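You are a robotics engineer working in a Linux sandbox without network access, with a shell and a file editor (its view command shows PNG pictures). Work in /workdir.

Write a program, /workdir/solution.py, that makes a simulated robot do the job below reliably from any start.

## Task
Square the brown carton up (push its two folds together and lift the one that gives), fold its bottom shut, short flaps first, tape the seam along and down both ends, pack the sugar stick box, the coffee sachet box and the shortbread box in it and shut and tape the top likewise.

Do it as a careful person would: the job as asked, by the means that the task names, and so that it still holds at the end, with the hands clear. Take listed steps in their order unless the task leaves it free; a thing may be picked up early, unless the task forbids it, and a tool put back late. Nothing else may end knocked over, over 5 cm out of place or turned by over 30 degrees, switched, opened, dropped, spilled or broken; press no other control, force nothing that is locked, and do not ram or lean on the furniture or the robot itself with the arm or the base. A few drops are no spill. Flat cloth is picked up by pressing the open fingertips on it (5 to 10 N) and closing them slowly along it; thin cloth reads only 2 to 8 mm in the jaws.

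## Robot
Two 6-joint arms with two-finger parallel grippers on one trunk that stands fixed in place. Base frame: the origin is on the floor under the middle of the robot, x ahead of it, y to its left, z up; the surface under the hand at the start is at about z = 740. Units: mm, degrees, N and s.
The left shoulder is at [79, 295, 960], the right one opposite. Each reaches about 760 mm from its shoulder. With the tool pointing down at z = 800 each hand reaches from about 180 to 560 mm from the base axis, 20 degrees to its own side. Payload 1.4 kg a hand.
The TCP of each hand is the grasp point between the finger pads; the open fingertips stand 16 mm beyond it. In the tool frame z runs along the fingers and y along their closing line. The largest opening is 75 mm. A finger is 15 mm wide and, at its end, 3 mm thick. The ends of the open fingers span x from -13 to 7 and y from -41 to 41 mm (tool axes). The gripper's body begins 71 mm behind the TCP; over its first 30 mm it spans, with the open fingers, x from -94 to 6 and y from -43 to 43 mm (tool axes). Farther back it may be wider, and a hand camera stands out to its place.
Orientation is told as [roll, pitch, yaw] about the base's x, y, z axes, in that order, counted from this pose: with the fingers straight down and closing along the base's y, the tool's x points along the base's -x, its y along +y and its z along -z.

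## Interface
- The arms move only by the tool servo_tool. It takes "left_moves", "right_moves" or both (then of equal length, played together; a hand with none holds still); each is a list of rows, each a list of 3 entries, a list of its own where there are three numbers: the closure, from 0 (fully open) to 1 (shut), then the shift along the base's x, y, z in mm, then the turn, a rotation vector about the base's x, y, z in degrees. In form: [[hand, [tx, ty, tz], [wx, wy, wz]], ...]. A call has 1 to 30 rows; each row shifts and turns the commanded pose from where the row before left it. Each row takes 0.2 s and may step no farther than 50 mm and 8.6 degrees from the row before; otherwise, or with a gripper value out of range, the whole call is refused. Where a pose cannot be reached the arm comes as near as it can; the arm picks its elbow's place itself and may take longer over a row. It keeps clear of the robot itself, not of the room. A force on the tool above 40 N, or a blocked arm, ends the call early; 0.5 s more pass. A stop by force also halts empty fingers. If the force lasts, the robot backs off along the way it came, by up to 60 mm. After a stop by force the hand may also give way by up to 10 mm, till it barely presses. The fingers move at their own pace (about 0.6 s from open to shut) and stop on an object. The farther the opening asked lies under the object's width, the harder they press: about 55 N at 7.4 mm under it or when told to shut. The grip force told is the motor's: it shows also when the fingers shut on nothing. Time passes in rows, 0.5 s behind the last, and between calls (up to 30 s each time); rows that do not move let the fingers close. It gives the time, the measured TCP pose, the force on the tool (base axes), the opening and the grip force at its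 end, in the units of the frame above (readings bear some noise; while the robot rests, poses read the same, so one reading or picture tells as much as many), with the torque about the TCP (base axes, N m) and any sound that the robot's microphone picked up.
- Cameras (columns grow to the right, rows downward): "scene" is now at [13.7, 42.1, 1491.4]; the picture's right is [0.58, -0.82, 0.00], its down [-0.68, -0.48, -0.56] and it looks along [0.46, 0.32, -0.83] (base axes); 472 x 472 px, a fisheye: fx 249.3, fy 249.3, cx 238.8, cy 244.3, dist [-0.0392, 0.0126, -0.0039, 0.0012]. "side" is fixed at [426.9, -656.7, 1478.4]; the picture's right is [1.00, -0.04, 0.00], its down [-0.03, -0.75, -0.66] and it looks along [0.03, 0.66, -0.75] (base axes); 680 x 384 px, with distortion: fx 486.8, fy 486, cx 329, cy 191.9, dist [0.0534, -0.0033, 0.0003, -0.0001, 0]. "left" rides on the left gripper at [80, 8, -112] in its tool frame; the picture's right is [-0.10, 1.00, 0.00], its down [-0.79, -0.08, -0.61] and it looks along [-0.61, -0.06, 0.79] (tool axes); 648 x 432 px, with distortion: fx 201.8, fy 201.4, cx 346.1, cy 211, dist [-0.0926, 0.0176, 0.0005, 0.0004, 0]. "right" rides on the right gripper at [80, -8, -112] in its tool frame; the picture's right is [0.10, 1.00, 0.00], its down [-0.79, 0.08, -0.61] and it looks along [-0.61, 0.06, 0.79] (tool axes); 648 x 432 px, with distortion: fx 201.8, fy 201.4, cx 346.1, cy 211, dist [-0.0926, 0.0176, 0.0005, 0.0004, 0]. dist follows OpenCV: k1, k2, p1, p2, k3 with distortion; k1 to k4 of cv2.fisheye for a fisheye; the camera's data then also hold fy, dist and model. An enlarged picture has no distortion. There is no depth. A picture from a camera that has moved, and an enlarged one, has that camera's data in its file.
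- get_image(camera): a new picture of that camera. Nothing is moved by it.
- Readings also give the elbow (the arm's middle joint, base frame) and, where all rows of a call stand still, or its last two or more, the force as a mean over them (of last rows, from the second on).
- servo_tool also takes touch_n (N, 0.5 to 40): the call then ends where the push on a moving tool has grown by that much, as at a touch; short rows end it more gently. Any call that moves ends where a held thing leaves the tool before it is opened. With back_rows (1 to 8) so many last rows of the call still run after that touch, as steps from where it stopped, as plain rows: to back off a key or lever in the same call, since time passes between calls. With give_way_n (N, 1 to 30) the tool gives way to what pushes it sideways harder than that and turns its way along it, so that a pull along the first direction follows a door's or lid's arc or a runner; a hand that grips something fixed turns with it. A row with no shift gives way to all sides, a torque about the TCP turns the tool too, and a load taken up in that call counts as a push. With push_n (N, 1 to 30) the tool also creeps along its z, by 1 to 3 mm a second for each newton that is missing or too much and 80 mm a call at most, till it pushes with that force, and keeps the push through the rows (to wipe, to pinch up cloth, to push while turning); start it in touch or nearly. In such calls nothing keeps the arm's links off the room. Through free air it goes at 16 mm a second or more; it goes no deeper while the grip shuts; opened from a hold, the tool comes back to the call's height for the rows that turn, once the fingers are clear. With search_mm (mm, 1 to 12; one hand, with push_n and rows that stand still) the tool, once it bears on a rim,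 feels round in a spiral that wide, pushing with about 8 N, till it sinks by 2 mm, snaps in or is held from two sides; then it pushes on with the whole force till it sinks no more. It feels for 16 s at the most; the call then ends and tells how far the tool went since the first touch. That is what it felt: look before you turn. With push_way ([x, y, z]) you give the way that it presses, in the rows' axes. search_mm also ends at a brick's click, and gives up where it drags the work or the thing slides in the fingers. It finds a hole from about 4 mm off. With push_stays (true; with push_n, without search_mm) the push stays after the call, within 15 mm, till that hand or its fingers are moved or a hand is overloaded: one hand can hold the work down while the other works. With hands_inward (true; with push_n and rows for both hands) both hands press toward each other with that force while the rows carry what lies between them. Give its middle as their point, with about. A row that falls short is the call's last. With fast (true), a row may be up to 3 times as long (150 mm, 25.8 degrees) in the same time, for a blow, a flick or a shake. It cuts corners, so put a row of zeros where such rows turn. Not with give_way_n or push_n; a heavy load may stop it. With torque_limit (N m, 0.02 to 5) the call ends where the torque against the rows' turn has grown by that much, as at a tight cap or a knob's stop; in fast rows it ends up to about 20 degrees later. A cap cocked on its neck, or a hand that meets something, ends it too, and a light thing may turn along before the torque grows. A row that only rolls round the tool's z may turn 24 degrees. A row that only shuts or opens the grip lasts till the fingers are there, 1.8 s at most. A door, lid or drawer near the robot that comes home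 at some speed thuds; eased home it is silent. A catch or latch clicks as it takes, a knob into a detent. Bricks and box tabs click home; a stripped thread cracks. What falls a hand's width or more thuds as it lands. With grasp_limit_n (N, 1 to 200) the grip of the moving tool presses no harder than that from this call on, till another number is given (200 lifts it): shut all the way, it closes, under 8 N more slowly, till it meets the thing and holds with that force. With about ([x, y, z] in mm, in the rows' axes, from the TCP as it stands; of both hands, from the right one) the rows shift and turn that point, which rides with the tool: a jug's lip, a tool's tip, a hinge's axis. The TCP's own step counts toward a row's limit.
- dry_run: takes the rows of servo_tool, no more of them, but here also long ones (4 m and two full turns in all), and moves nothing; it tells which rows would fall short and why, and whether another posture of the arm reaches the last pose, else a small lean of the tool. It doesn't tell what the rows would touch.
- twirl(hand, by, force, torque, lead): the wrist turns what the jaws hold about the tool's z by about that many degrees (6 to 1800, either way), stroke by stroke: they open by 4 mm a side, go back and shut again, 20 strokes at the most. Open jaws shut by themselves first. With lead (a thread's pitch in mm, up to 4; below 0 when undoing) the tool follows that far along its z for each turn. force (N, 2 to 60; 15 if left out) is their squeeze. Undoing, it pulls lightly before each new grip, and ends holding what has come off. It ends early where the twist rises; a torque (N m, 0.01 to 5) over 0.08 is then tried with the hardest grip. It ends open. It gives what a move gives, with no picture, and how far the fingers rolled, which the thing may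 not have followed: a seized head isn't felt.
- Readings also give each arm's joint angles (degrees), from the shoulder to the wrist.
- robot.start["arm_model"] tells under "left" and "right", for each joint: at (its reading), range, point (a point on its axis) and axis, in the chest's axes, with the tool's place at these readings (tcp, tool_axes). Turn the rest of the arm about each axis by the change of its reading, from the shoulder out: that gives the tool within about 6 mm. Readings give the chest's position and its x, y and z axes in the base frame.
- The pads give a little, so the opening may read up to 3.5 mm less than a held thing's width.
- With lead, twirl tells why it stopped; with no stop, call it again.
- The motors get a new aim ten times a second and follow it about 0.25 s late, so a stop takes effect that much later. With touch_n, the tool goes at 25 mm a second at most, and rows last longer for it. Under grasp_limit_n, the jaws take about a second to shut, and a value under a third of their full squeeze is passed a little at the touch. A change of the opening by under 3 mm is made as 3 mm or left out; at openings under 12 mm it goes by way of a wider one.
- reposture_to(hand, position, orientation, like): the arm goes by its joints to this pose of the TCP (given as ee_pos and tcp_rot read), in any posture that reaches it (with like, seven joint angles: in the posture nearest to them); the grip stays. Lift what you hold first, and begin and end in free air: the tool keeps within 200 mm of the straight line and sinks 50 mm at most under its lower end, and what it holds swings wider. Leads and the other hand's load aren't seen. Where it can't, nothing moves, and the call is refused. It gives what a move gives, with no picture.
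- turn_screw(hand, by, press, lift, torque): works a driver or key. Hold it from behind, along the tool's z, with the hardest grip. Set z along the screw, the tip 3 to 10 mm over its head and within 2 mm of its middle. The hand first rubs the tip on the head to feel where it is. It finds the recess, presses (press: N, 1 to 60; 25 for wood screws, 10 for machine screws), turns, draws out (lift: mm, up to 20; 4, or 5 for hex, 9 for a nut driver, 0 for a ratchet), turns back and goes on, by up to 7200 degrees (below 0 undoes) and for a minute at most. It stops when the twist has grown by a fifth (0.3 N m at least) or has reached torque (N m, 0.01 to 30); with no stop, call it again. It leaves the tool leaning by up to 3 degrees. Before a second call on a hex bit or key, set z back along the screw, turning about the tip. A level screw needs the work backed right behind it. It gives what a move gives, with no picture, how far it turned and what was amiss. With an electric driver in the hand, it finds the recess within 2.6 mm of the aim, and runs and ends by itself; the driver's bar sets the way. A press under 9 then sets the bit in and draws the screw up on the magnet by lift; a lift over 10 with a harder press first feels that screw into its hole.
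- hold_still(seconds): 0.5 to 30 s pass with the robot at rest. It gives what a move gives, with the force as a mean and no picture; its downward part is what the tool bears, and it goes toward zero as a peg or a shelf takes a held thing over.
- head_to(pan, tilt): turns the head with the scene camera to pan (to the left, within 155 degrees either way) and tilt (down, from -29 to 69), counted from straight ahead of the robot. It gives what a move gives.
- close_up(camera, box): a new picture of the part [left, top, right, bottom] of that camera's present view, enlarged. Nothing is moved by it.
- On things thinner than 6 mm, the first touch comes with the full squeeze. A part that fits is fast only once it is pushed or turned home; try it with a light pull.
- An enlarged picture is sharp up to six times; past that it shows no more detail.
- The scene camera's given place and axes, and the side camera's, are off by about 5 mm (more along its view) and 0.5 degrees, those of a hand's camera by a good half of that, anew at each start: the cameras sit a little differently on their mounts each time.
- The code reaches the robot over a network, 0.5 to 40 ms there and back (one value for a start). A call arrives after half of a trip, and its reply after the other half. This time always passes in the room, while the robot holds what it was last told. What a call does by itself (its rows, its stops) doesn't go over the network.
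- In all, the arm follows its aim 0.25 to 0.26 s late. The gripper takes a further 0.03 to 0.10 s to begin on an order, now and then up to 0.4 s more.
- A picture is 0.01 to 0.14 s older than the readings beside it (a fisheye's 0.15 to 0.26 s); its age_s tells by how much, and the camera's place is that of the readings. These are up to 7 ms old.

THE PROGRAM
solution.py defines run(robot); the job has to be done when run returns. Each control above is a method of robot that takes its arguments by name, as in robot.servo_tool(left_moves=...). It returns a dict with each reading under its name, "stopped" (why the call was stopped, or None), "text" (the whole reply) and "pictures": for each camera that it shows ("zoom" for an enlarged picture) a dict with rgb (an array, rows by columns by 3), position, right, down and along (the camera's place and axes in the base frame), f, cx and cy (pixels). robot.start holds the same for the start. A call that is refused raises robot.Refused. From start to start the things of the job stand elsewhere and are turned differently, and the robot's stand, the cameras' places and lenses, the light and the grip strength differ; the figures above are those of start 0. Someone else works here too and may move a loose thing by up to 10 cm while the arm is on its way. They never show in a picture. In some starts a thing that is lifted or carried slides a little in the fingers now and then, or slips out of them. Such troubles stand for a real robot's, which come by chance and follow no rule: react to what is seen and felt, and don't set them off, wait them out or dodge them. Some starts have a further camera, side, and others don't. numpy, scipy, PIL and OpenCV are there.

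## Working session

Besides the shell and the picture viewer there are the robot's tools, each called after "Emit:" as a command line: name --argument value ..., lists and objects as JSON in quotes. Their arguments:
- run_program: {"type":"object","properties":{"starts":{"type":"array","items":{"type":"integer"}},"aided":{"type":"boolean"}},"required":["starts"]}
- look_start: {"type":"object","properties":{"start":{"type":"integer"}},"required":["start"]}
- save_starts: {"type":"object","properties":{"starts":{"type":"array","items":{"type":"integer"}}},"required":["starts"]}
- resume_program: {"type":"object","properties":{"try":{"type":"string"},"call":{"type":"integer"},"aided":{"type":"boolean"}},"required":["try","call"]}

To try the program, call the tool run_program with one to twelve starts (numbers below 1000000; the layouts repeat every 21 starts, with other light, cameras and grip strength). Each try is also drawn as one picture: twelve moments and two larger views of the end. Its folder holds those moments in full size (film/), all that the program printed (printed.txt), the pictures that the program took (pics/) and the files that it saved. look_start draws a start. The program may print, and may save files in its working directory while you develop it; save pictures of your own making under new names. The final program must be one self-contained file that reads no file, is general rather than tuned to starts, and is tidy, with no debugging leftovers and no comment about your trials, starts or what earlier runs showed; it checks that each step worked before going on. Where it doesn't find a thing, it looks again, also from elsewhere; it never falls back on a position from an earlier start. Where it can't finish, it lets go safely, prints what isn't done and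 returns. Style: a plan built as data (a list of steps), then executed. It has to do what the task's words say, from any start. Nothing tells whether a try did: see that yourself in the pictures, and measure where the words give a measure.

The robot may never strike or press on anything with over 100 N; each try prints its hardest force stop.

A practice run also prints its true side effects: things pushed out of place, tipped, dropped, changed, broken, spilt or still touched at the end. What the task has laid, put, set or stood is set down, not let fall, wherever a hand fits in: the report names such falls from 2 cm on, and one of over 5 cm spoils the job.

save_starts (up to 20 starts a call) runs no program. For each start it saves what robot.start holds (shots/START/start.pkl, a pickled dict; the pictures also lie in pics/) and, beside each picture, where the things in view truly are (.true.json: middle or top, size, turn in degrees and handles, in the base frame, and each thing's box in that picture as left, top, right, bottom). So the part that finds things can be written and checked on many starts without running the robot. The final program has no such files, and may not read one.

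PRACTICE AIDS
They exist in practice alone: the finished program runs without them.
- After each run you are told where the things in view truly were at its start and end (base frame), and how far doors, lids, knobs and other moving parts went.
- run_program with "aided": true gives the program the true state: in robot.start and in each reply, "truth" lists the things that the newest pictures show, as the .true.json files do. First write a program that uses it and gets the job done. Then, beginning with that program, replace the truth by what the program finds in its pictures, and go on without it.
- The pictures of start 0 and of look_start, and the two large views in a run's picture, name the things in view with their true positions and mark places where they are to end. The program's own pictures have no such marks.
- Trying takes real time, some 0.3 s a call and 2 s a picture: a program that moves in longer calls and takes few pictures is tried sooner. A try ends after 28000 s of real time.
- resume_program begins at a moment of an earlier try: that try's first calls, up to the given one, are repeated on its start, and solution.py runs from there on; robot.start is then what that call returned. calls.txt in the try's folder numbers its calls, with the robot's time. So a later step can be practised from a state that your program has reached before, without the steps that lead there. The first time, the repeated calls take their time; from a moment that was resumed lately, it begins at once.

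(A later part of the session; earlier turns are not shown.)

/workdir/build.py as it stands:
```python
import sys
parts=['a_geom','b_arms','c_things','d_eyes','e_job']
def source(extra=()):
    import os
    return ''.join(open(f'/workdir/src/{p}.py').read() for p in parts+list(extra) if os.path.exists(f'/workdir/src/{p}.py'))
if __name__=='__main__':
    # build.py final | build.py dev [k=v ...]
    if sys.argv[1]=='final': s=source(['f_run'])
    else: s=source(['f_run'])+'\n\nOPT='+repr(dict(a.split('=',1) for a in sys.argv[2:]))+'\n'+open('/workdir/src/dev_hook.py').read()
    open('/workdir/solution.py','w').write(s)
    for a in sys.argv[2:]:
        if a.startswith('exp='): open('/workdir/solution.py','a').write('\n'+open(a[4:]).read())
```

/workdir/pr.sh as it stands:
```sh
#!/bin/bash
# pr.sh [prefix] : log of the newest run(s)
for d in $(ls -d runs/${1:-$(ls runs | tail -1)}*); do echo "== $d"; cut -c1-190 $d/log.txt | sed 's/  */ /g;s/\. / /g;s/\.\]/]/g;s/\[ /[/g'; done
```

Emit:
resume_program --try "130_start12" --call 519 --aided true

```text
start 12: the program ran to its end; ended at 1318 s after 121 calls; force stops 0; side effects: none; picture: runs/132_start12/film.png
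truly, at the start (base frame, mm): sugar stick box middle [373.0, 221.0, 758.0], turned -7.0 degrees; brown carton inside top [450.0, -15.0, 828.0], turned -90.0 degrees; coffee sachet box middle [495.0, 245.0, 760.0], turned -90.0 degrees; shortbread box middle [629.0, 278.0, 757.0], turned 153.0 degrees; brown carton back bottom flap middle [401.0, -185.0, 752.0], turned to 0.0 degrees (shut 90.0, open 0.0); brown carton front bottom flap middle [401.0, -15.0, 742.0], turned to 0.0 degrees (shut 90.0, open 0.0); brown carton left bottom flap middle [405.0, 20.0, 749.0], turned to 0.0 degrees (shut 90.0, open 0.0); brown carton right bottom flap middle [405.0, -220.0, 745.0], turned to -0.0 degrees (shut 90.0, open 0.0); brown carton back wall middle [495.0, -185.0, 752.0], turned to 178.0 degrees (shut 90.0, open 0.0); brown carton left wall middle [495.0, 20.0, 749.0], turned to 2.0 degrees (shut 90.0, open 0.0); brown carton right wall middle [495.0, -220.0, 745.0], turned to 2.0 degrees (shut 90.0, open 0.0); brown carton back top flap middle [589.0, -185.0, 752.0], turned to 0.0 degrees (shut 90.0, open 0.0); brown carton front top flap middle [589.0, -15.0, 742.0], turned to 0.0 degrees (shut 90.0, open 0.0); brown carton left top flap middle [585.0, 20.0, 749.0], turned to 0.0 degrees (shut 90.0, open 0.0); brown carton right top flap middle [585.0, -220.0, 745.0], turned to -0.0 degrees (shut 90.0, open 0.0)
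truly, at the end (base frame, mm): brown carton middle [499.0, 1.0, 793.0], turned -39.0 degrees; sugar stick box middle [507.0, -66.0, 765.0], turned -38.0 degrees; shortbread box middle [467.0, -125.0, 804.0], turned 142.0 degrees; brown carton right top flap middle [506.0, -119.0, 840.0], turned to 88.5 degrees (shut 90.0, open 0.0); brown carton front top flap middle [501.0, 3.0, 887.0], turned to -3.6 degrees (shut 90.0, open 0.0); brown carton left top flap middle [386.0, -17.0, 839.0], turned to 90.3 degrees (shut 90.0, open 0.0); brown carton back top flap middle [410.0, -117.0, 878.0], turned to 36.0 degrees (shut 90.0, open 0.0); brown carton left wall middle [352.0, 9.0, 793.0], turned to 87.8 degrees (shut 90.0, open 0.0); brown carton right wall middle [541.0, -145.0, 793.0], turned to 87.8 degrees (shut 90.0, open 0.0); brown carton back wall middle [394.0, -137.0, 792.0], turned to 92.2 degrees (shut 90.0, open 0.0); brown carton left bottom flap middle [387.0, -17.0, 746.0], turned to 89.7 degrees (shut 90.0, open 0.0); brown carton front bottom flap middle [472.0, -32.0, 742.0], turned to 89.9 degrees (shut 90.0, open 0.0); red tape gun middle [455.0, -428.0, 769.0], turned 56.0 degrees; leaflet middle [884.0, -100.0, 873.0], turned -90.0 degrees
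truly, parts that move: brown carton back bottom flap turns from 90 (shut) to 0 (open) degrees: 0 at the start, 0 to 90 on the way, 89.9 at the end; brown carton front bottom flap turns from 90 (shut) to 0 (open) degrees: 0 at the start, 0 to 90 on the way, 89.9 at the end; brown carton left bottom flap turns from 90 (shut) to 0 (open) degrees: 0 at the start, 0 to 89.7 on the way, 89.7 at the end; brown carton right bottom flap turns from 90 (shut) to 0 (open) degrees: -0 at the start, -0 to 89.7 on the way, 89.7 at the end; brown carton back wall turns from 90 (shut) to 0 (open) degrees: 178 at the start, 92.1 to 178 on the way, 92.2 at the end; brown carton left wall turns from 90 (shut) to 0 (open) degrees: 2 at the start, 2 to 87.9 on the way, 87.8 at the end; brown carton right wall turns from 90 (shut) to 0 (open) degrees: 2 at the start, 2 to 87.9 on the way, 87.8 at the end; brown carton back top flap turns from 90 (shut) to 0 (open) degrees: 0 at the start, -18.3 to 63.8 on the way, 36 at the end
1 troubles | 23 #634 t=1318 fold the right top flap: (446,-68)  | stops 0
```

```bash
cd /workdir; ./pr.sh 132
```

```text
== runs/132_start12
resumed 130_start12 518
21 #519 t=1076 lay the tape gun ready: (448,-80) yaw -42 f3 
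 535 bend (442,-78) yaw -44 r2 f3 b-3 er[-1 -19 8] 
 bend 0 22 11.0 [-1 -19 8] 6.0
FAILED fold the left top flap: the flap does not bend | 535 (442,-78) yaw -44 r2 f3 b-3
Could not fold the left top flap: the flap does not bend.
 548 approach (446,-74) yaw -42 f3 el[5 -3 4] 
 550 take_flap (446,-74) yaw -42 f3 el[1 4 0] 
 551 shut_on_f (446,-74) yaw -42 f3 el[-1 3 1] 
 552 bring_to_ (448,-76) yaw -42 f3 el[1 6 1] 
 553 settle (448,-76) yaw -42 f3 el[1 6 1] 
 554 settle (449,-80) yaw -42 f3 el[3 8 1] 
 556 bring_to_ (449,-79) yaw -41 f3 b-3 el[0 2 1] 
 557 bring_to_ (449,-79) yaw -41 f3 b-3 er[-3 -2 -0] 
 558 take_flap (449,-79) yaw -41 f3 b-3 er[-4 -0 1] 
 559 shut_on_f (450,-79) yaw -42 f3 b-3 er[-2 -2 1] 
 560 spread_lo (450,-79) yaw -42 f3 b-3 er[-2 -4 -0] 
 561 bend (450,-79) yaw -42 f3 b-18 el[1 2 2] 
 bend 0 -20 2.7 [1 2 2] 2.0
 563 bend (450,-78) yaw -42 f3 b-4 el[2 2 1] 
 bend -20 -4 2.7 [2 2 1] 1.0
 564 leave_fla (450,-78) yaw -42 f3 b-4 el[6 -3 -0] 
 565 spread_lo (450,-78) yaw -42 f3 b-4 el[3 -2 3] 
 566 take_flap (450,-78) yaw -42 f3 b-4 el[2 4 0] 
 567 shut_on_f (450,-78) yaw -42 b-4 el[3 3 2] 
 568 bend (449,-79) yaw -41 f-18 b-4 el[2 2 3] 
 bend 0 -20 2.7 [2 2 3] 1.0
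 570 bend (449,-80) yaw -41 f-5 b-4 el[2 1 2] 
 bend -20 -4 2.7 [2 1 2] 1.0
 571 leave_fla (449,-80) yaw -41 f-5 b-4 el[4 -1 -0] 
 572 leave_fla (449,-80) yaw -41 f-5 b-4 er[-1 -0 -2] 
21 #575 t=1186 spread the long top flaps: (449,-80) yaw -41 f-5 b-4 
 591 bend (450,-76) yaw -41 r20 f-5 b-3 er[-1 -3 1] 
 bend 0 22 2.7 [-1 -3 1] 1.0
 push 0 146 [-12, -14, -9, -9, -9, -8, -5, -3, -3, -4, 0, 1, 0]
22 #610 t=1255 fold the left top flap: (449,-70) yaw -41 l90 r20 f-5 b-4 
 614 bend (447,-70) yaw -41 l90 r9 f-2 b-4 er[-3 1 0] 
 bend 22 10 2.7 [-3 1 0] 1.0
 push 10 98 [-9, -15, -13, -10, -3, 6, 0, 2]
 629 bend (446,-71) yaw -41 l90 r101 f30 b-4 el[2 1 0] 
 bend 0 32 2.7 [2 1 0] 2.0
 631 bend (446,-68) yaw -39 l90 r89 f64 b-4 el[5 1 2] 
 bend 32 66 2.7 [5 1 2] 1.0
 633 bend (446,-68) yaw -39 l90 r89 f39 b-4 el[3 3 -2] 
 bend 66 38 2.7 [3 3 -2] 0.0
23 #634 t=1318 fold the right top flap: (446,-68) yaw -39 l90 r88 f36 b-4 
```

```bash
cd /workdir; python3 build.py dev; cat > sm.sh <<'EOF'
#!/bin/bash
# sm.sh PREFIX : only the unusual lines of the logs
for d in $(ls -d runs/${1}*); do echo "== $d"; grep -E "FAILED|!!|  stop|moved|NOT SEEN|Error|line |Not done|packed and|tape the|tint|  hand |calibrate \[" $d/log.txt | grep -v "^Could\|(448,-95) yaw -45 l86 r86 f90 b90 -> (4[67].,-[78].)" | cut -c1-150 | sed 's/  */ /g;s/\. / /g;s/\.\]/]/g;s/\[ /[/g;s/; the commanded.*//;s/l90 r90 f90 b90/shut/g' | awk '/tint/{m=99;for(i=2;i<=NF;i++){g=$i;gsub(/[^0-9-]/,"",g);if(g+0<m)m=g+0}; printf " tintmin %d\n",m;next}/ hand (left|right)/{m=0;split($0,p,"[");n=split(p[3],q," ");for(i=1;i<=n;i++)if(q[i]+0>m)m=q[i]+0; print " hand",$2,$3,$4,"max",m;next}/tape the (top|bottom):.*rr/{n=gsub(/r/,"r",$0); print $1,$2,$3,$6,$7,$9,n"r",gsub(/snap/,"")"snap";next}{print}' | awk '/^ (hand|tintmin|see [0-9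]* calibrate)/{printf "%s;",$0;next}{print}'; done
EOF
```

```text
(no output)
```

Emit:
run_program --starts '[12,14,17,18,19,20]' --aided true

```text
start 12: the program ran to its end; ended at 1189 s after 568 calls; force stops 0; side effects: none; picture: runs/133_start12/film.png
truly, at the start (base frame, mm): sugar stick box middle [373.0, 221.0, 758.0], turned -7.0 degrees; brown carton inside top [450.0, -15.0, 828.0], turned -90.0 degrees; coffee sachet box middle [495.0, 245.0, 760.0], turned -90.0 degrees; shortbread box middle [629.0, 278.0, 757.0], turned 153.0 degrees; brown carton back bottom flap middle [401.0, -185.0, 752.0], turned to 0.0 degrees (shut 90.0, open 0.0); brown carton front bottom flap middle [401.0, -15.0, 742.0], turned to 0.0 degrees (shut 90.0, open 0.0); brown carton left bottom flap middle [405.0, 20.0, 749.0], turned to 0.0 degrees (shut 90.0, open 0.0); brown carton right bottom flap middle [405.0, -220.0, 745.0], turned to -0.0 degrees (shut 90.0, open 0.0); brown carton back wall middle [495.0, -185.0, 752.0], turned to 178.0 degrees (shut 90.0, open 0.0); brown carton left wall middle [495.0, 20.0, 749.0], turned to 2.0 degrees (shut 90.0, open 0.0); brown carton right wall middle [495.0, -220.0, 745.0], turned to 2.0 degrees (shut 90.0, open 0.0); brown carton back top flap middle [589.0, -185.0, 752.0], turned to 0.0 degrees (shut 90.0, open 0.0); brown carton front top flap middle [589.0, -15.0, 742.0], turned to 0.0 degrees (shut 90.0, open 0.0); brown carton left top flap middle [585.0, 20.0, 749.0], turned to 0.0 degrees (shut 90.0, open 0.0); brown carton right top flap middle [585.0, -220.0, 745.0], turned to -0.0 degrees (shut 90.0, open 0.0)
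truly, at the end (base frame, mm): brown carton middle [488.0, -11.0, 792.0], turned -36.0 degrees; sugar stick box middle [504.0, -81.0, 765.0], turned -35.0 degrees; brown carton inside top [438.0, -82.0, 748.0], turned -36.0 degrees; coffee sachet box middle [466.0, -148.0, 767.0], turned -35.0 degrees; shortbread box middle [466.0, -137.0, 804.0], turned 145.0 degrees; red tape gun middle [554.0, -479.0, 769.0], turned 5.0 degrees; brown carton back wall middle [392.0, -156.0, 792.0], turned to 92.1 degrees (shut 90.0, open 0.0); brown carton back top flap middle [417.0, -120.0, 843.0], turned to 90.1 degrees (shut 90.0, open 0.0)
truly, parts that move: brown carton back bottom flap turns from 90 (shut) to 0 (open) degrees: 0 at the start, -2.9 to 90.3 on the way, 90 at the end; brown carton front bottom flap turns from 90 (shut) to 0 (open) degrees: 0 at the start, -0.7 to 90.3 on the way, 90 at the end; brown carton left bottom flap turns from 90 (shut) to 0 (open) degrees: 0 at the start, 0 to 144.8 on the way, 89.7 at the end; brown carton right bottom flap turns from 90 (shut) to 0 (open) degrees: -0 at the start, -1.4 to 100.8 on the way, 89.7 at the end; brown carton back wall turns from 90 (shut) to 0 (open) degrees: 178 at the start, 45 to 178 on the way, 92.1 at the end; brown carton left wall turns from 90 (shut) to 0 (open) degrees: 2 at the start, 2 to 135 on the way, 87.9 at the end; brown carton right wall turns from 90 (shut) to 0 (open) degrees: 2 at the start, 2 to 135 on the way, 87.9 at the end; brown carton back top flap turns from 90 (shut) to 0 (open) degrees: 0 at the start, -1.3 to 90.3 on the way, 90.1 at the end
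0 troubles | The carton is packed and taped. | stops 0

start 14: the program ran to its end; ended at 655 s after 286 calls; force stops 0; side effects: none; picture: runs/133_start14/film.png
truly, at the start (base frame, mm): brown carton middle [502.0, -170.0, 742.0], turned -94.0 degrees; sugar stick box middle [718.0, -134.0, 758.0], turned -38.0 degrees; brown carton inside top [458.0, -166.0, 828.0], turned -94.0 degrees; coffee sachet box middle [550.0, 93.0, 760.0], turned -94.0 degrees; shortbread box middle [672.0, 132.0, 757.0], turned 129.0 degrees; brown carton front bottom flap middle [408.0, -162.0, 742.0], turned to 0.0 degrees (shut 90.0, open 0.0); brown carton left bottom flap middle [415.0, -128.0, 749.0], turned to 0.0 degrees (shut 90.0, open 0.0); brown carton back bottom flap middle [395.0, -332.0, 752.0], turned to 0.0 degrees (shut 90.0, open 0.0); brown carton right bottom flap middle [397.0, -367.0, 745.0], turned to -0.0 degrees (shut 90.0, open 0.0); brown carton left wall middle [505.0, -135.0, 749.0], turned to 2.0 degrees (shut 90.0, open 0.0); brown carton back wall middle [489.0, -339.0, 752.0], turned to 178.0 degrees (shut 90.0, open 0.0); brown carton right wall middle [486.0, -374.0, 745.0], turned to 2.0 degrees (shut 90.0, open 0.0); brown carton left top flap middle [594.0, -142.0, 749.0], turned to 0.0 degrees (shut 90.0, open 0.0); brown carton front top flap middle [596.0, -177.0, 742.0], turned to 0.0 degrees (shut 90.0, open 0.0); brown carton back top flap middle [582.0, -346.0, 752.0], turned to 0.0 degrees (shut 90.0, open 0.0); brown carton right top flap middle [576.0, -381.0, 745.0], turned to -0.0 degrees (shut 90.0, open 0.0)
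truly, at the end (base frame, mm): brown carton middle [457.0, -104.0, 742.0], turned -71.0 degrees; sugar stick box middle [724.0, -137.0, 758.0], turned -38.0 degrees; brown carton inside top [415.0, -118.0, 828.0], turned -71.0 degrees; coffee sachet box middle [408.0, 198.0, 760.0], turned -89.0 degrees; shortbread box middle [562.0, 207.0, 757.0], turned 136.0 degrees; brown carton right bottom flap middle [439.0, -327.0, 745.0], turned to -0.0 degrees (shut 90.0, open 0.0); brown carton back bottom flap middle [424.0, -295.0, 752.0], turned to 0.0 degrees (shut 90.0, open 0.0); brown carton right wall middle [524.0, -298.0, 745.0], turned to 2.0 degrees (shut 90.0, open 0.0); brown carton back wall middle [513.0, -264.0, 752.0], turned to 178.0 degrees (shut 90.0, open 0.0); red tape gun middle [624.0, -615.0, 769.0], turned 37.0 degrees
truly, parts that move: brown carton front bottom flap turns from 90 (shut) to 0 (open) degrees: 0 at the start, 0 to 0 on the way, 0 at the end; brown carton left bottom flap turns from 90 (shut) to 0 (open) degrees: 0 at the start, 0 to 0 on the way, 0 at the end; brown carton back bottom flap turns from 90 (shut) to 0 (open) degrees: 0 at the start, 0 to 0 on the way, 0 at the end; brown carton right bottom flap turns from 90 (shut) to 0 (open) degrees: -0 at the start, -0 to -0 on the way, -0 at the end; brown carton left wall turns from 90 (shut) to 0 (open) degrees: 2 at the start, 2 to 2 on the way, 2 at the end; brown carton back wall turns from 90 (shut) to 0 (open) degrees: 178 at the start, 178 to 178 on the way, 178 at the end; brown carton right wall turns from 90 (shut) to 0 (open) degrees: 2 at the start, 2 to 2 on the way, 2 at the end; brown carton left top flap turns from 90 (shut) to 0 (open) degrees: 0 at the start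, 0 to 0.4 on the way, 0.4 at the end
5 troubles | Not done: set the goods ready, slide the carton in | stops 5

start 17: the program ran to its end; ended at 1189 s after 571 calls; force stops 0; side effects: none; picture: runs/133_start17/film.png
truly, at the start (base frame, mm): brown carton middle [336.0, -73.0, 742.0], turned -89.0 degrees; sugar stick box middle [271.0, 160.0, 758.0], turned -99.0 degrees; brown carton inside top [291.0, -74.0, 828.0], turned -89.0 degrees; coffee sachet box middle [377.0, 213.0, 760.0], turned 115.0 degrees; shortbread box middle [530.0, 179.0, 757.0], turned -92.0 degrees; brown carton left bottom flap middle [245.0, -40.0, 749.0], turned to 0.0 degrees (shut 90.0, open 0.0); brown carton front bottom flap middle [242.0, -75.0, 742.0], turned to 0.0 degrees (shut 90.0, open 0.0); brown carton left wall middle [335.0, -38.0, 749.0], turned to 2.0 degrees (shut 90.0, open 0.0); brown carton back bottom flap middle [245.0, -245.0, 752.0], turned to 0.0 degrees (shut 90.0, open 0.0); brown carton left top flap middle [425.0, -37.0, 749.0], turned to 0.0 degrees (shut 90.0, open 0.0); brown carton back wall middle [338.0, -243.0, 752.0], turned to 178.0 degrees (shut 90.0, open 0.0); brown carton front top flap middle [429.0, -72.0, 742.0], turned to 0.0 degrees (shut 90.0, open 0.0); brown carton right bottom flap middle [249.0, -280.0, 745.0], turned to -0.0 degrees (shut 90.0, open 0.0); brown carton right wall middle [339.0, -279.0, 745.0], turned to 2.0 degrees (shut 90.0, open 0.0); brown carton back top flap middle [432.0, -242.0, 752.0], turned to 0.0 degrees (shut 90.0, open 0.0); brown carton right top flap middle [429.0, -277.0, 745.0], turned to -0.0 degrees (shut 90.0, open 0.0)
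truly, at the end (base frame, mm): brown carton middle [488.0, -13.0, 792.0], turned -36.0 degrees; sugar stick box middle [504.0, -84.0, 765.0], turned -35.0 degrees; brown carton inside top [437.0, -84.0, 748.0], turned -36.0 degrees; coffee sachet box middle [461.0, -148.0, 767.0], turned 144.0 degrees; shortbread box middle [459.0, -144.0, 804.0], turned -36.0 degrees; red tape gun middle [523.0, -545.0, 769.0], turned 3.0 degrees; brown carton back wall middle [391.0, -158.0, 792.0], turned to 91.8 degrees (shut 90.0, open 0.0)
truly, parts that move: brown carton left bottom flap turns from 90 (shut) to 0 (open) degrees: 0 at the start, 0 to 143 on the way, 89.7 at the end; brown carton front bottom flap turns from 90 (shut) to 0 (open) degrees: 0 at the start, -0.9 to 90.3 on the way, 90 at the end; brown carton left wall turns from 90 (shut) to 0 (open) degrees: 2 at the start, 2 to 135 on the way, 88.2 at the end; brown carton back bottom flap turns from 90 (shut) to 0 (open) degrees: 0 at the start, -3 to 90.3 on the way, 90 at the end; brown carton left top flap turns from 90 (shut) to 0 (open) degrees: 0 at the start, 0 to 142.9 on the way, 90 at the end; brown carton back wall turns from 90 (shut) to 0 (open) degrees: 178 at the start, 45 to 178 on the way, 91.8 at the end; brown carton front top flap turns from 90 (shut) to 0 (open) degrees: 0 at the start, -2.6 to 90.3 on the way, 90.3 at the end; brown carton right bottom flap turns from 90 (shut) to 0 (open) degrees: -0 at the start, -0 to 93.1 on the way, 89.7 at the end
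1 troubles | The carton is packed and taped. | stops 0

start 18: the program ran to its end; ended at 1176 s after 565 calls; force stops 0; side effects: none; picture: runs/133_start18/film.png
truly, at the start (base frame, mm): brown carton middle [371.0, -82.0, 742.0], turned -90.0 degrees; sugar stick box middle [338.0, 159.0, 758.0], turned -99.0 degrees; brown carton inside top [326.0, -83.0, 828.0], turned -90.0 degrees; coffee sachet box middle [447.0, 171.0, 760.0], turned -47.0 degrees; shortbread box middle [595.0, 96.0, 757.0], turned -176.0 degrees; brown carton front bottom flap middle [277.0, -83.0, 742.0], turned to 0.0 degrees (shut 90.0, open 0.0); brown carton left bottom flap middle [281.0, -48.0, 749.0], turned to 0.0 degrees (shut 90.0, open 0.0); brown carton left wall middle [371.0, -47.0, 749.0], turned to 2.0 degrees (shut 90.0, open 0.0); brown carton back bottom flap middle [278.0, -253.0, 752.0], turned to 0.0 degrees (shut 90.0, open 0.0); brown carton back wall middle [372.0, -252.0, 752.0], turned to 178.0 degrees (shut 90.0, open 0.0); brown carton right bottom flap middle [282.0, -288.0, 745.0], turned to -0.0 degrees (shut 90.0, open 0.0); brown carton right wall middle [372.0, -288.0, 745.0], turned to 2.0 degrees (shut 90.0, open 0.0); brown carton front top flap middle [465.0, -82.0, 742.0], turned to 0.0 degrees (shut 90.0, open 0.0); brown carton left top flap middle [461.0, -47.0, 749.0], turned to 0.0 degrees (shut 90.0, open 0.0); brown carton back top flap middle [465.0, -252.0, 752.0], turned to 0.0 degrees (shut 90.0, open 0.0); brown carton right top flap middle [462.0, -287.0, 745.0], turned to -0.0 degrees (shut 90.0, open 0.0)
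truly, at the end (base frame, mm): brown carton middle [487.0, -15.0, 792.0], turned -36.0 degrees; sugar stick box middle [504.0, -87.0, 765.0], turned -36.0 degrees; brown carton inside top [436.0, -85.0, 748.0], turned -36.0 degrees; coffee sachet box middle [459.0, -148.0, 767.0], turned -35.0 degrees; shortbread box middle [461.0, -145.0, 804.0], turned 144.0 degrees; brown carton back wall middle [390.0, -159.0, 792.0], turned to 92.1 degrees (shut 90.0, open 0.0); red tape gun middle [615.0, -525.0, 769.0], turned 3.0 degrees; brown carton back top flap middle [415.0, -124.0, 843.0], turned to 90.1 degrees (shut 90.0, open 0.0)
truly, parts that move: brown carton front bottom flap turns from 90 (shut) to 0 (open) degrees: 0 at the start, -0.6 to 90.3 on the way, 90 at the end; brown carton left bottom flap turns from 90 (shut) to 0 (open) degrees: 0 at the start, 0 to 145.8 on the way, 89.7 at the end; brown carton left wall turns from 90 (shut) to 0 (open) degrees: 2 at the start, 2 to 135 on the way, 87.9 at the end; brown carton back bottom flap turns from 90 (shut) to 0 (open) degrees: 0 at the start, -2.9 to 90.3 on the way, 90 at the end; brown carton back wall turns from 90 (shut) to 0 (open) degrees: 178 at the start, 45 to 178 on the way, 92.1 at the end; brown carton right bottom flap turns from 90 (shut) to 0 (open) degrees: -0 at the start, -0 to 100 on the way, 89.7 at the end; brown carton right wall turns from 90 (shut) to 0 (open) degrees: 2 at the start, 2 to 135 on the way, 87.9 at the end; brown carton front top flap turns from 90 (shut) to 0 (open) degrees: 0 at the start, -2.7 to 90.3 on the way, 90.2 at the end
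0 troubles | The carton is packed and taped. | stops 0

start 19: the program ran to its end; ended at 1515 s after 774 calls; force stops 0; side effects: none; picture: runs/133_start19/film.png
truly, at the start (base frame, mm): brown carton middle [459.0, -134.0, 742.0], turned -69.0 degrees; sugar stick box middle [308.0, 67.0, 758.0], turned 102.0 degrees; brown carton inside top [418.0, -150.0, 828.0], turned -69.0 degrees; coffee sachet box middle [484.0, 119.0, 760.0], turned -74.0 degrees; shortbread box middle [437.0, 260.0, 757.0], turned -154.0 degrees; brown carton left bottom flap middle [363.0, -133.0, 749.0], turned to 0.0 degrees (shut 90.0, open 0.0); brown carton front bottom flap middle [372.0, -167.0, 742.0], turned to 0.0 degrees (shut 90.0, open 0.0); brown carton left wall middle [447.0, -101.0, 749.0], turned to 2.0 degrees (shut 90.0, open 0.0); brown carton back bottom flap middle [433.0, -326.0, 752.0], turned to 0.0 degrees (shut 90.0, open 0.0); brown carton left top flap middle [531.0, -69.0, 749.0], turned to 0.0 degrees (shut 90.0, open 0.0); brown carton back wall middle [520.0, -292.0, 752.0], turned to 178.0 degrees (shut 90.0, open 0.0); brown carton front top flap middle [547.0, -100.0, 742.0], turned to 0.0 degrees (shut 90.0, open 0.0); brown carton back top flap middle [608.0, -259.0, 752.0], turned to 0.0 degrees (shut 90.0, open 0.0)
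truly, at the end (base frame, mm): brown carton middle [460.0, 28.0, 793.0], turned -44.0 degrees; sugar stick box middle [435.0, -14.0, 773.0], turned 136.0 degrees; brown carton inside top [400.0, -35.0, 748.0], turned -44.0 degrees; coffee sachet box middle [415.0, -95.0, 767.0], turned -42.0 degrees; shortbread box middle [418.0, -97.0, 804.0], turned 137.0 degrees; red tape gun middle [467.0, -429.0, 769.0], turned 56.0 degrees; brown carton back top flap middle [342.0, -105.0, 886.0], turned to -5.5 degrees (shut 90.0, open 0.0)
truly, parts that move: brown carton left bottom flap turns from 90 (shut) to 0 (open) degrees: 0 at the start, 0 to 144.6 on the way, 89.7 at the end; brown carton front bottom flap turns from 90 (shut) to 0 (open) degrees: 0 at the start, -0.9 to 90.4 on the way, 89.9 at the end; brown carton left wall turns from 90 (shut) to 0 (open) degrees: 2 at the start, 2 to 135 on the way, 88 at the end; brown carton back bottom flap turns from 90 (shut) to 0 (open) degrees: 0 at the start, -2.8 to 90.3 on the way, 89.9 at the end; brown carton left top flap turns from 90 (shut) to 0 (open) degrees: 0 at the start, -1.4 to 116.9 on the way, 56.6 at the end; brown carton back wall turns from 90 (shut) to 0 (open) degrees: 178 at the start, 45 to 178 on the way, 92 at the end; brown carton front top flap turns from 90 (shut) to 0 (open) degrees: 0 at the start, -18.1 to 4 on the way, -4.8 at the end; brown carton back top flap turns from 90 (shut) to 0 (open) degrees: 0 at the start, -19.3 to 1.5 on the way, -5.5 at the end
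5 troubles | Not done: fold the left top flap, fold the right t | stops 10

start 20: the program ran to its end; ended at 1259 s after 597 calls; force stops 0; side effects: none; picture: runs/133_start20/film.png
truly, at the start (base frame, mm): brown carton middle [491.0, -117.0, 742.0], turned -60.0 degrees; sugar stick box middle [393.0, 172.0, 758.0], turned 87.0 degrees; brown carton inside top [453.0, -139.0, 828.0], turned -60.0 degrees; coffee sachet box middle [537.0, 129.0, 760.0], turned -106.0 degrees; shortbread box middle [675.0, 168.0, 757.0], turned 174.0 degrees; brown carton left bottom flap middle [396.0, -132.0, 749.0], turned to 0.0 degrees (shut 90.0, open 0.0); brown carton front bottom flap middle [410.0, -164.0, 742.0], turned to 0.0 degrees (shut 90.0, open 0.0); brown carton left wall middle [473.0, -86.0, 749.0], turned to 2.0 degrees (shut 90.0, open 0.0); brown carton back bottom flap middle [496.0, -311.0, 752.0], turned to 0.0 degrees (shut 90.0, open 0.0); brown carton left top flap middle [551.0, -41.0, 749.0], turned to 0.0 degrees (shut 90.0, open 0.0); brown carton back wall middle [577.0, -263.0, 752.0], turned to 178.0 degrees (shut 90.0, open 0.0); brown carton front top flap middle [572.0, -69.0, 742.0], turned to 0.0 degrees (shut 90.0, open 0.0); brown carton back top flap middle [658.0, -216.0, 752.0], turned to 0.0 degrees (shut 90.0, open 0.0)
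truly, at the end (base frame, mm): brown carton middle [486.0, -19.0, 792.0], turned -37.0 degrees; sugar stick box middle [498.0, -93.0, 765.0], turned 143.0 degrees; brown carton inside top [433.0, -88.0, 748.0], turned -37.0 degrees; coffee sachet box middle [459.0, -155.0, 767.0], turned -37.0 degrees; shortbread box middle [455.0, -150.0, 804.0], turned 143.0 degrees; red tape gun middle [542.0, -661.0, 769.0], turned -11.0 degrees; brown carton back wall middle [386.0, -161.0, 792.0], turned to 92.2 degrees (shut 90.0, open 0.0); brown carton back top flap middle [412.0, -127.0, 843.0], turned to 90.1 degrees (shut 90.0, open 0.0)
truly, parts that move: brown carton left bottom flap turns from 90 (shut) to 0 (open) degrees: 0 at the start, 0 to 148 on the way, 89.7 at the end; brown carton front bottom flap turns from 90 (shut) to 0 (open) degrees: 0 at the start, -0.9 to 90.3 on the way, 90 at the end; brown carton left wall turns from 90 (shut) to 0 (open) degrees: 2 at the start, 2 to 135 on the way, 87.8 at the end; brown carton back bottom flap turns from 90 (shut) to 0 (open) degrees: 0 at the start, -2.6 to 90.3 on the way, 90 at the end; brown carton left top flap turns from 90 (shut) to 0 (open) degrees: 0 at the start, 0 to 147.8 on the way, 90.1 at the end; brown carton back wall turns from 90 (shut) to 0 (open) degrees: 178 at the start, 45 to 178 on the way, 92.2 at the end; brown carton front top flap turns from 90 (shut) to 0 (open) degrees: 0 at the start, -3 to 90.3 on the way, 90.3 at the end; brown carton back top flap turns from 90 (shut) to 0 (open) degrees: 0 at the start, -1.4 to 90.3 on the way, 90.1 at the end
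0 troubles | The carton is packed and taped. | stops 0
```

```bash
cd /workdir; ./sm.sh 133
```

```text
== runs/133_start12
 see 9 calibrate [-0 -4.1 -2.4] [0.32, -0.16, -0.16]; hand left 12 0.75 max 17; hand right 12 0.86 max 19;13 #312 t=632 bottom: (445,-87) -34 19r 1snap
 tintmin 15;27 #550 t=1152 top: (440,-84) -36 22r 2snap
 tintmin 13;The carton is packed and taped.
== runs/133_start14
 see 9 calibrate [0.9 -0.1 1.8] [0.09, -0.05, -0.43]; hand left 12 0.88 max 24; hand right 12 0.91 max 13; see 127 goods sho moved [-107.5 74.5]
 stop 133 stopped in row 11 (left hand): the arm was blocked (hand on something outside)
 stop 134 stopped in row 17 (left hand): the arm was blocked (hand on something outside)
 !! 134 ['drag_nearer:1442', 'tidy_goods:1461'] stopped in row 17 (left hand): the arm was blocked (hand on 
FAILED set the goods ready: stopped in row 17 (left hand): the arm was blocked (hand on something outside)
 stop 152 stopped in row 11 (left hand): the arm was blocked (hand on something outside)
 stop 153 stopped in row 17 (left hand): the arm was blocked (hand on something outside)
 !! 153 ['drag_nearer:1442', 'tidy_goods:1461'] stopped in row 17 (left hand): the arm was blocked (hand on 
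FAILED set the goods ready: stopped in row 17 (left hand): the arm was blocked (hand on something outside)
FAILED set the goods ready: the left hand cannot reach [697 -119 796] | 191 (505,-223) yaw -89 tip 90 al 2 
 stop 207 stopped in row 11 (left hand): the arm was blocked (hand on something outside)
FAILED set the goods ready: the left hand cannot reach [701 -111 796] | 249 (487,-184) yaw -72 tip 90 al 2 
FAILED set the goods ready: the left hand cannot reach [700 -111 796] | 276 (485,-184) yaw -71 tip 90 al 2 
Not done: set the goods ready, slide the carton into place, square the carton up, stand the carton bottom up, lay the tape gun ready, fold the left bo
== runs/133_start17
 see 9 calibrate [0.7 1.8 0.3] [-0.28, 0.06, -0.2]; hand left 12 0.95 max 6; hand right 7 0.92 max 8;13 #283 t=594 bottom: (442,-92) -35 18r 1snap
 tintmin 15;FAILED pack the coffee sachet box: the left hand has not got the coffee sachet box | 347 (428,-59) yaw -42 
 see 358 goods cof moved [56.9 -47.2]
27 #553 t=1153 top: (440,-86) -36 21r 4snap
 tintmin 14;The carton is packed and taped.
== runs/133_start18
 see 9 calibrate [-1 -1.3 2.8] [0.18, -0.06, 0.16]; hand left 12 0.93 max 8; hand right 12 0.88 max 11;13 #311 t=624 bottom: (437,-100) -36 19r 1snap
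 tintmin 13;27 #547 t=1137 top: (438,-87) -36 21r 2snap
 tintmin 12;The carton is packed and taped.
== runs/133_start19
 see 9 calibrate [-1.4 0.1 3.6] [0.07, -0.33, -0.1]; hand left 12 0.89 max 13; hand right 12 0.91 max 12;13 #322 t=653 bottom: (445,-89) -35 18r 1snap
 tintmin 14; stop 465 stopped in row 2 (left hand): the arm was blocked
 stop 466 stopped in row 24 (left hand): the arm was blocked
 !! 466 ['push_flap:1270', 'fold_left_flap:1741'] stopped in row 24 (left hand): the arm was blocked; the comm
FAILED fold the left top flap: stopped in row 24 (left hand): the arm was blocked
 see 479 carton moved (443,-78) yaw -41 l146 r22 -> (407,-39) yaw -42 l146 r22
 stop 539 stopped in row 2 (left hand): the arm was blocked
 stop 540 stopped in row 23 (left hand): the arm was blocked
 !! 540 ['push_flap:1270', 'fold_left_flap:1741'] stopped in row 23 (left hand): the arm was blocked; the comm
FAILED fold the left top flap: stopped in row 23 (left hand): the arm was blocked
 see 553 carton moved (440,-79) yaw -42 l146 r22 -> (409,-38) yaw -44 l146 r22
 stop 612 stopped in row 3 (left hand): the arm was blocked
 stop 613 stopped in row 20 (left hand): the arm was blocked
 !! 613 ['push_flap:1270', 'fold_left_flap:1741'] stopped in row 20 (left hand): the arm was blocked; the comm
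FAILED fold the left top flap: stopped in row 20 (left hand): the arm was blocked
 see 626 carton moved (438,-79) yaw -43 l146 r22 -> (402,-38) yaw -45 l146 r22
 stop 686 stopped in row 3 (left hand): the arm was blocked
 stop 687 stopped in row 23 (left hand): the arm was blocked
 !! 687 ['push_flap:1270', 'fold_left_flap:1741'] stopped in row 23 (left hand): the arm was blocked; the comm
FAILED fold the left top flap: stopped in row 23 (left hand): the arm was blocked
 see 700 carton moved (436,-80) yaw -43 l146 r22 -> (397,-36) yaw -44 l146 r22
 stop 760 stopped in row 2 (left hand): the arm was blocked
 stop 761 stopped in row 23 (left hand): the arm was blocked
 !! 761 ['push_flap:1270', 'fold_left_flap:1741'] stopped in row 23 (left hand): the arm was blocked; the comm
FAILED fold the left top flap: stopped in row 23 (left hand): the arm was blocked
Not done: fold the left top flap, fold the right top flap, fold the long top flaps, hold the top shut, take the tape gun to the top, tape the top, lay
== runs/133_start20
 see 9 calibrate [-0.3 2.4 -4.7] [-0.28, -0.16, -0.09]; hand left 12 0.89 max 7; hand right 12 0.93 max 8;13 #341 t=690 bottom: (439,-94) -35 20r 1snap
 tintmin 14;27 #579 t=1219 top: (436,-90) -37 21r 2snap
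 tintmin 12;The carton is packed and taped.
```

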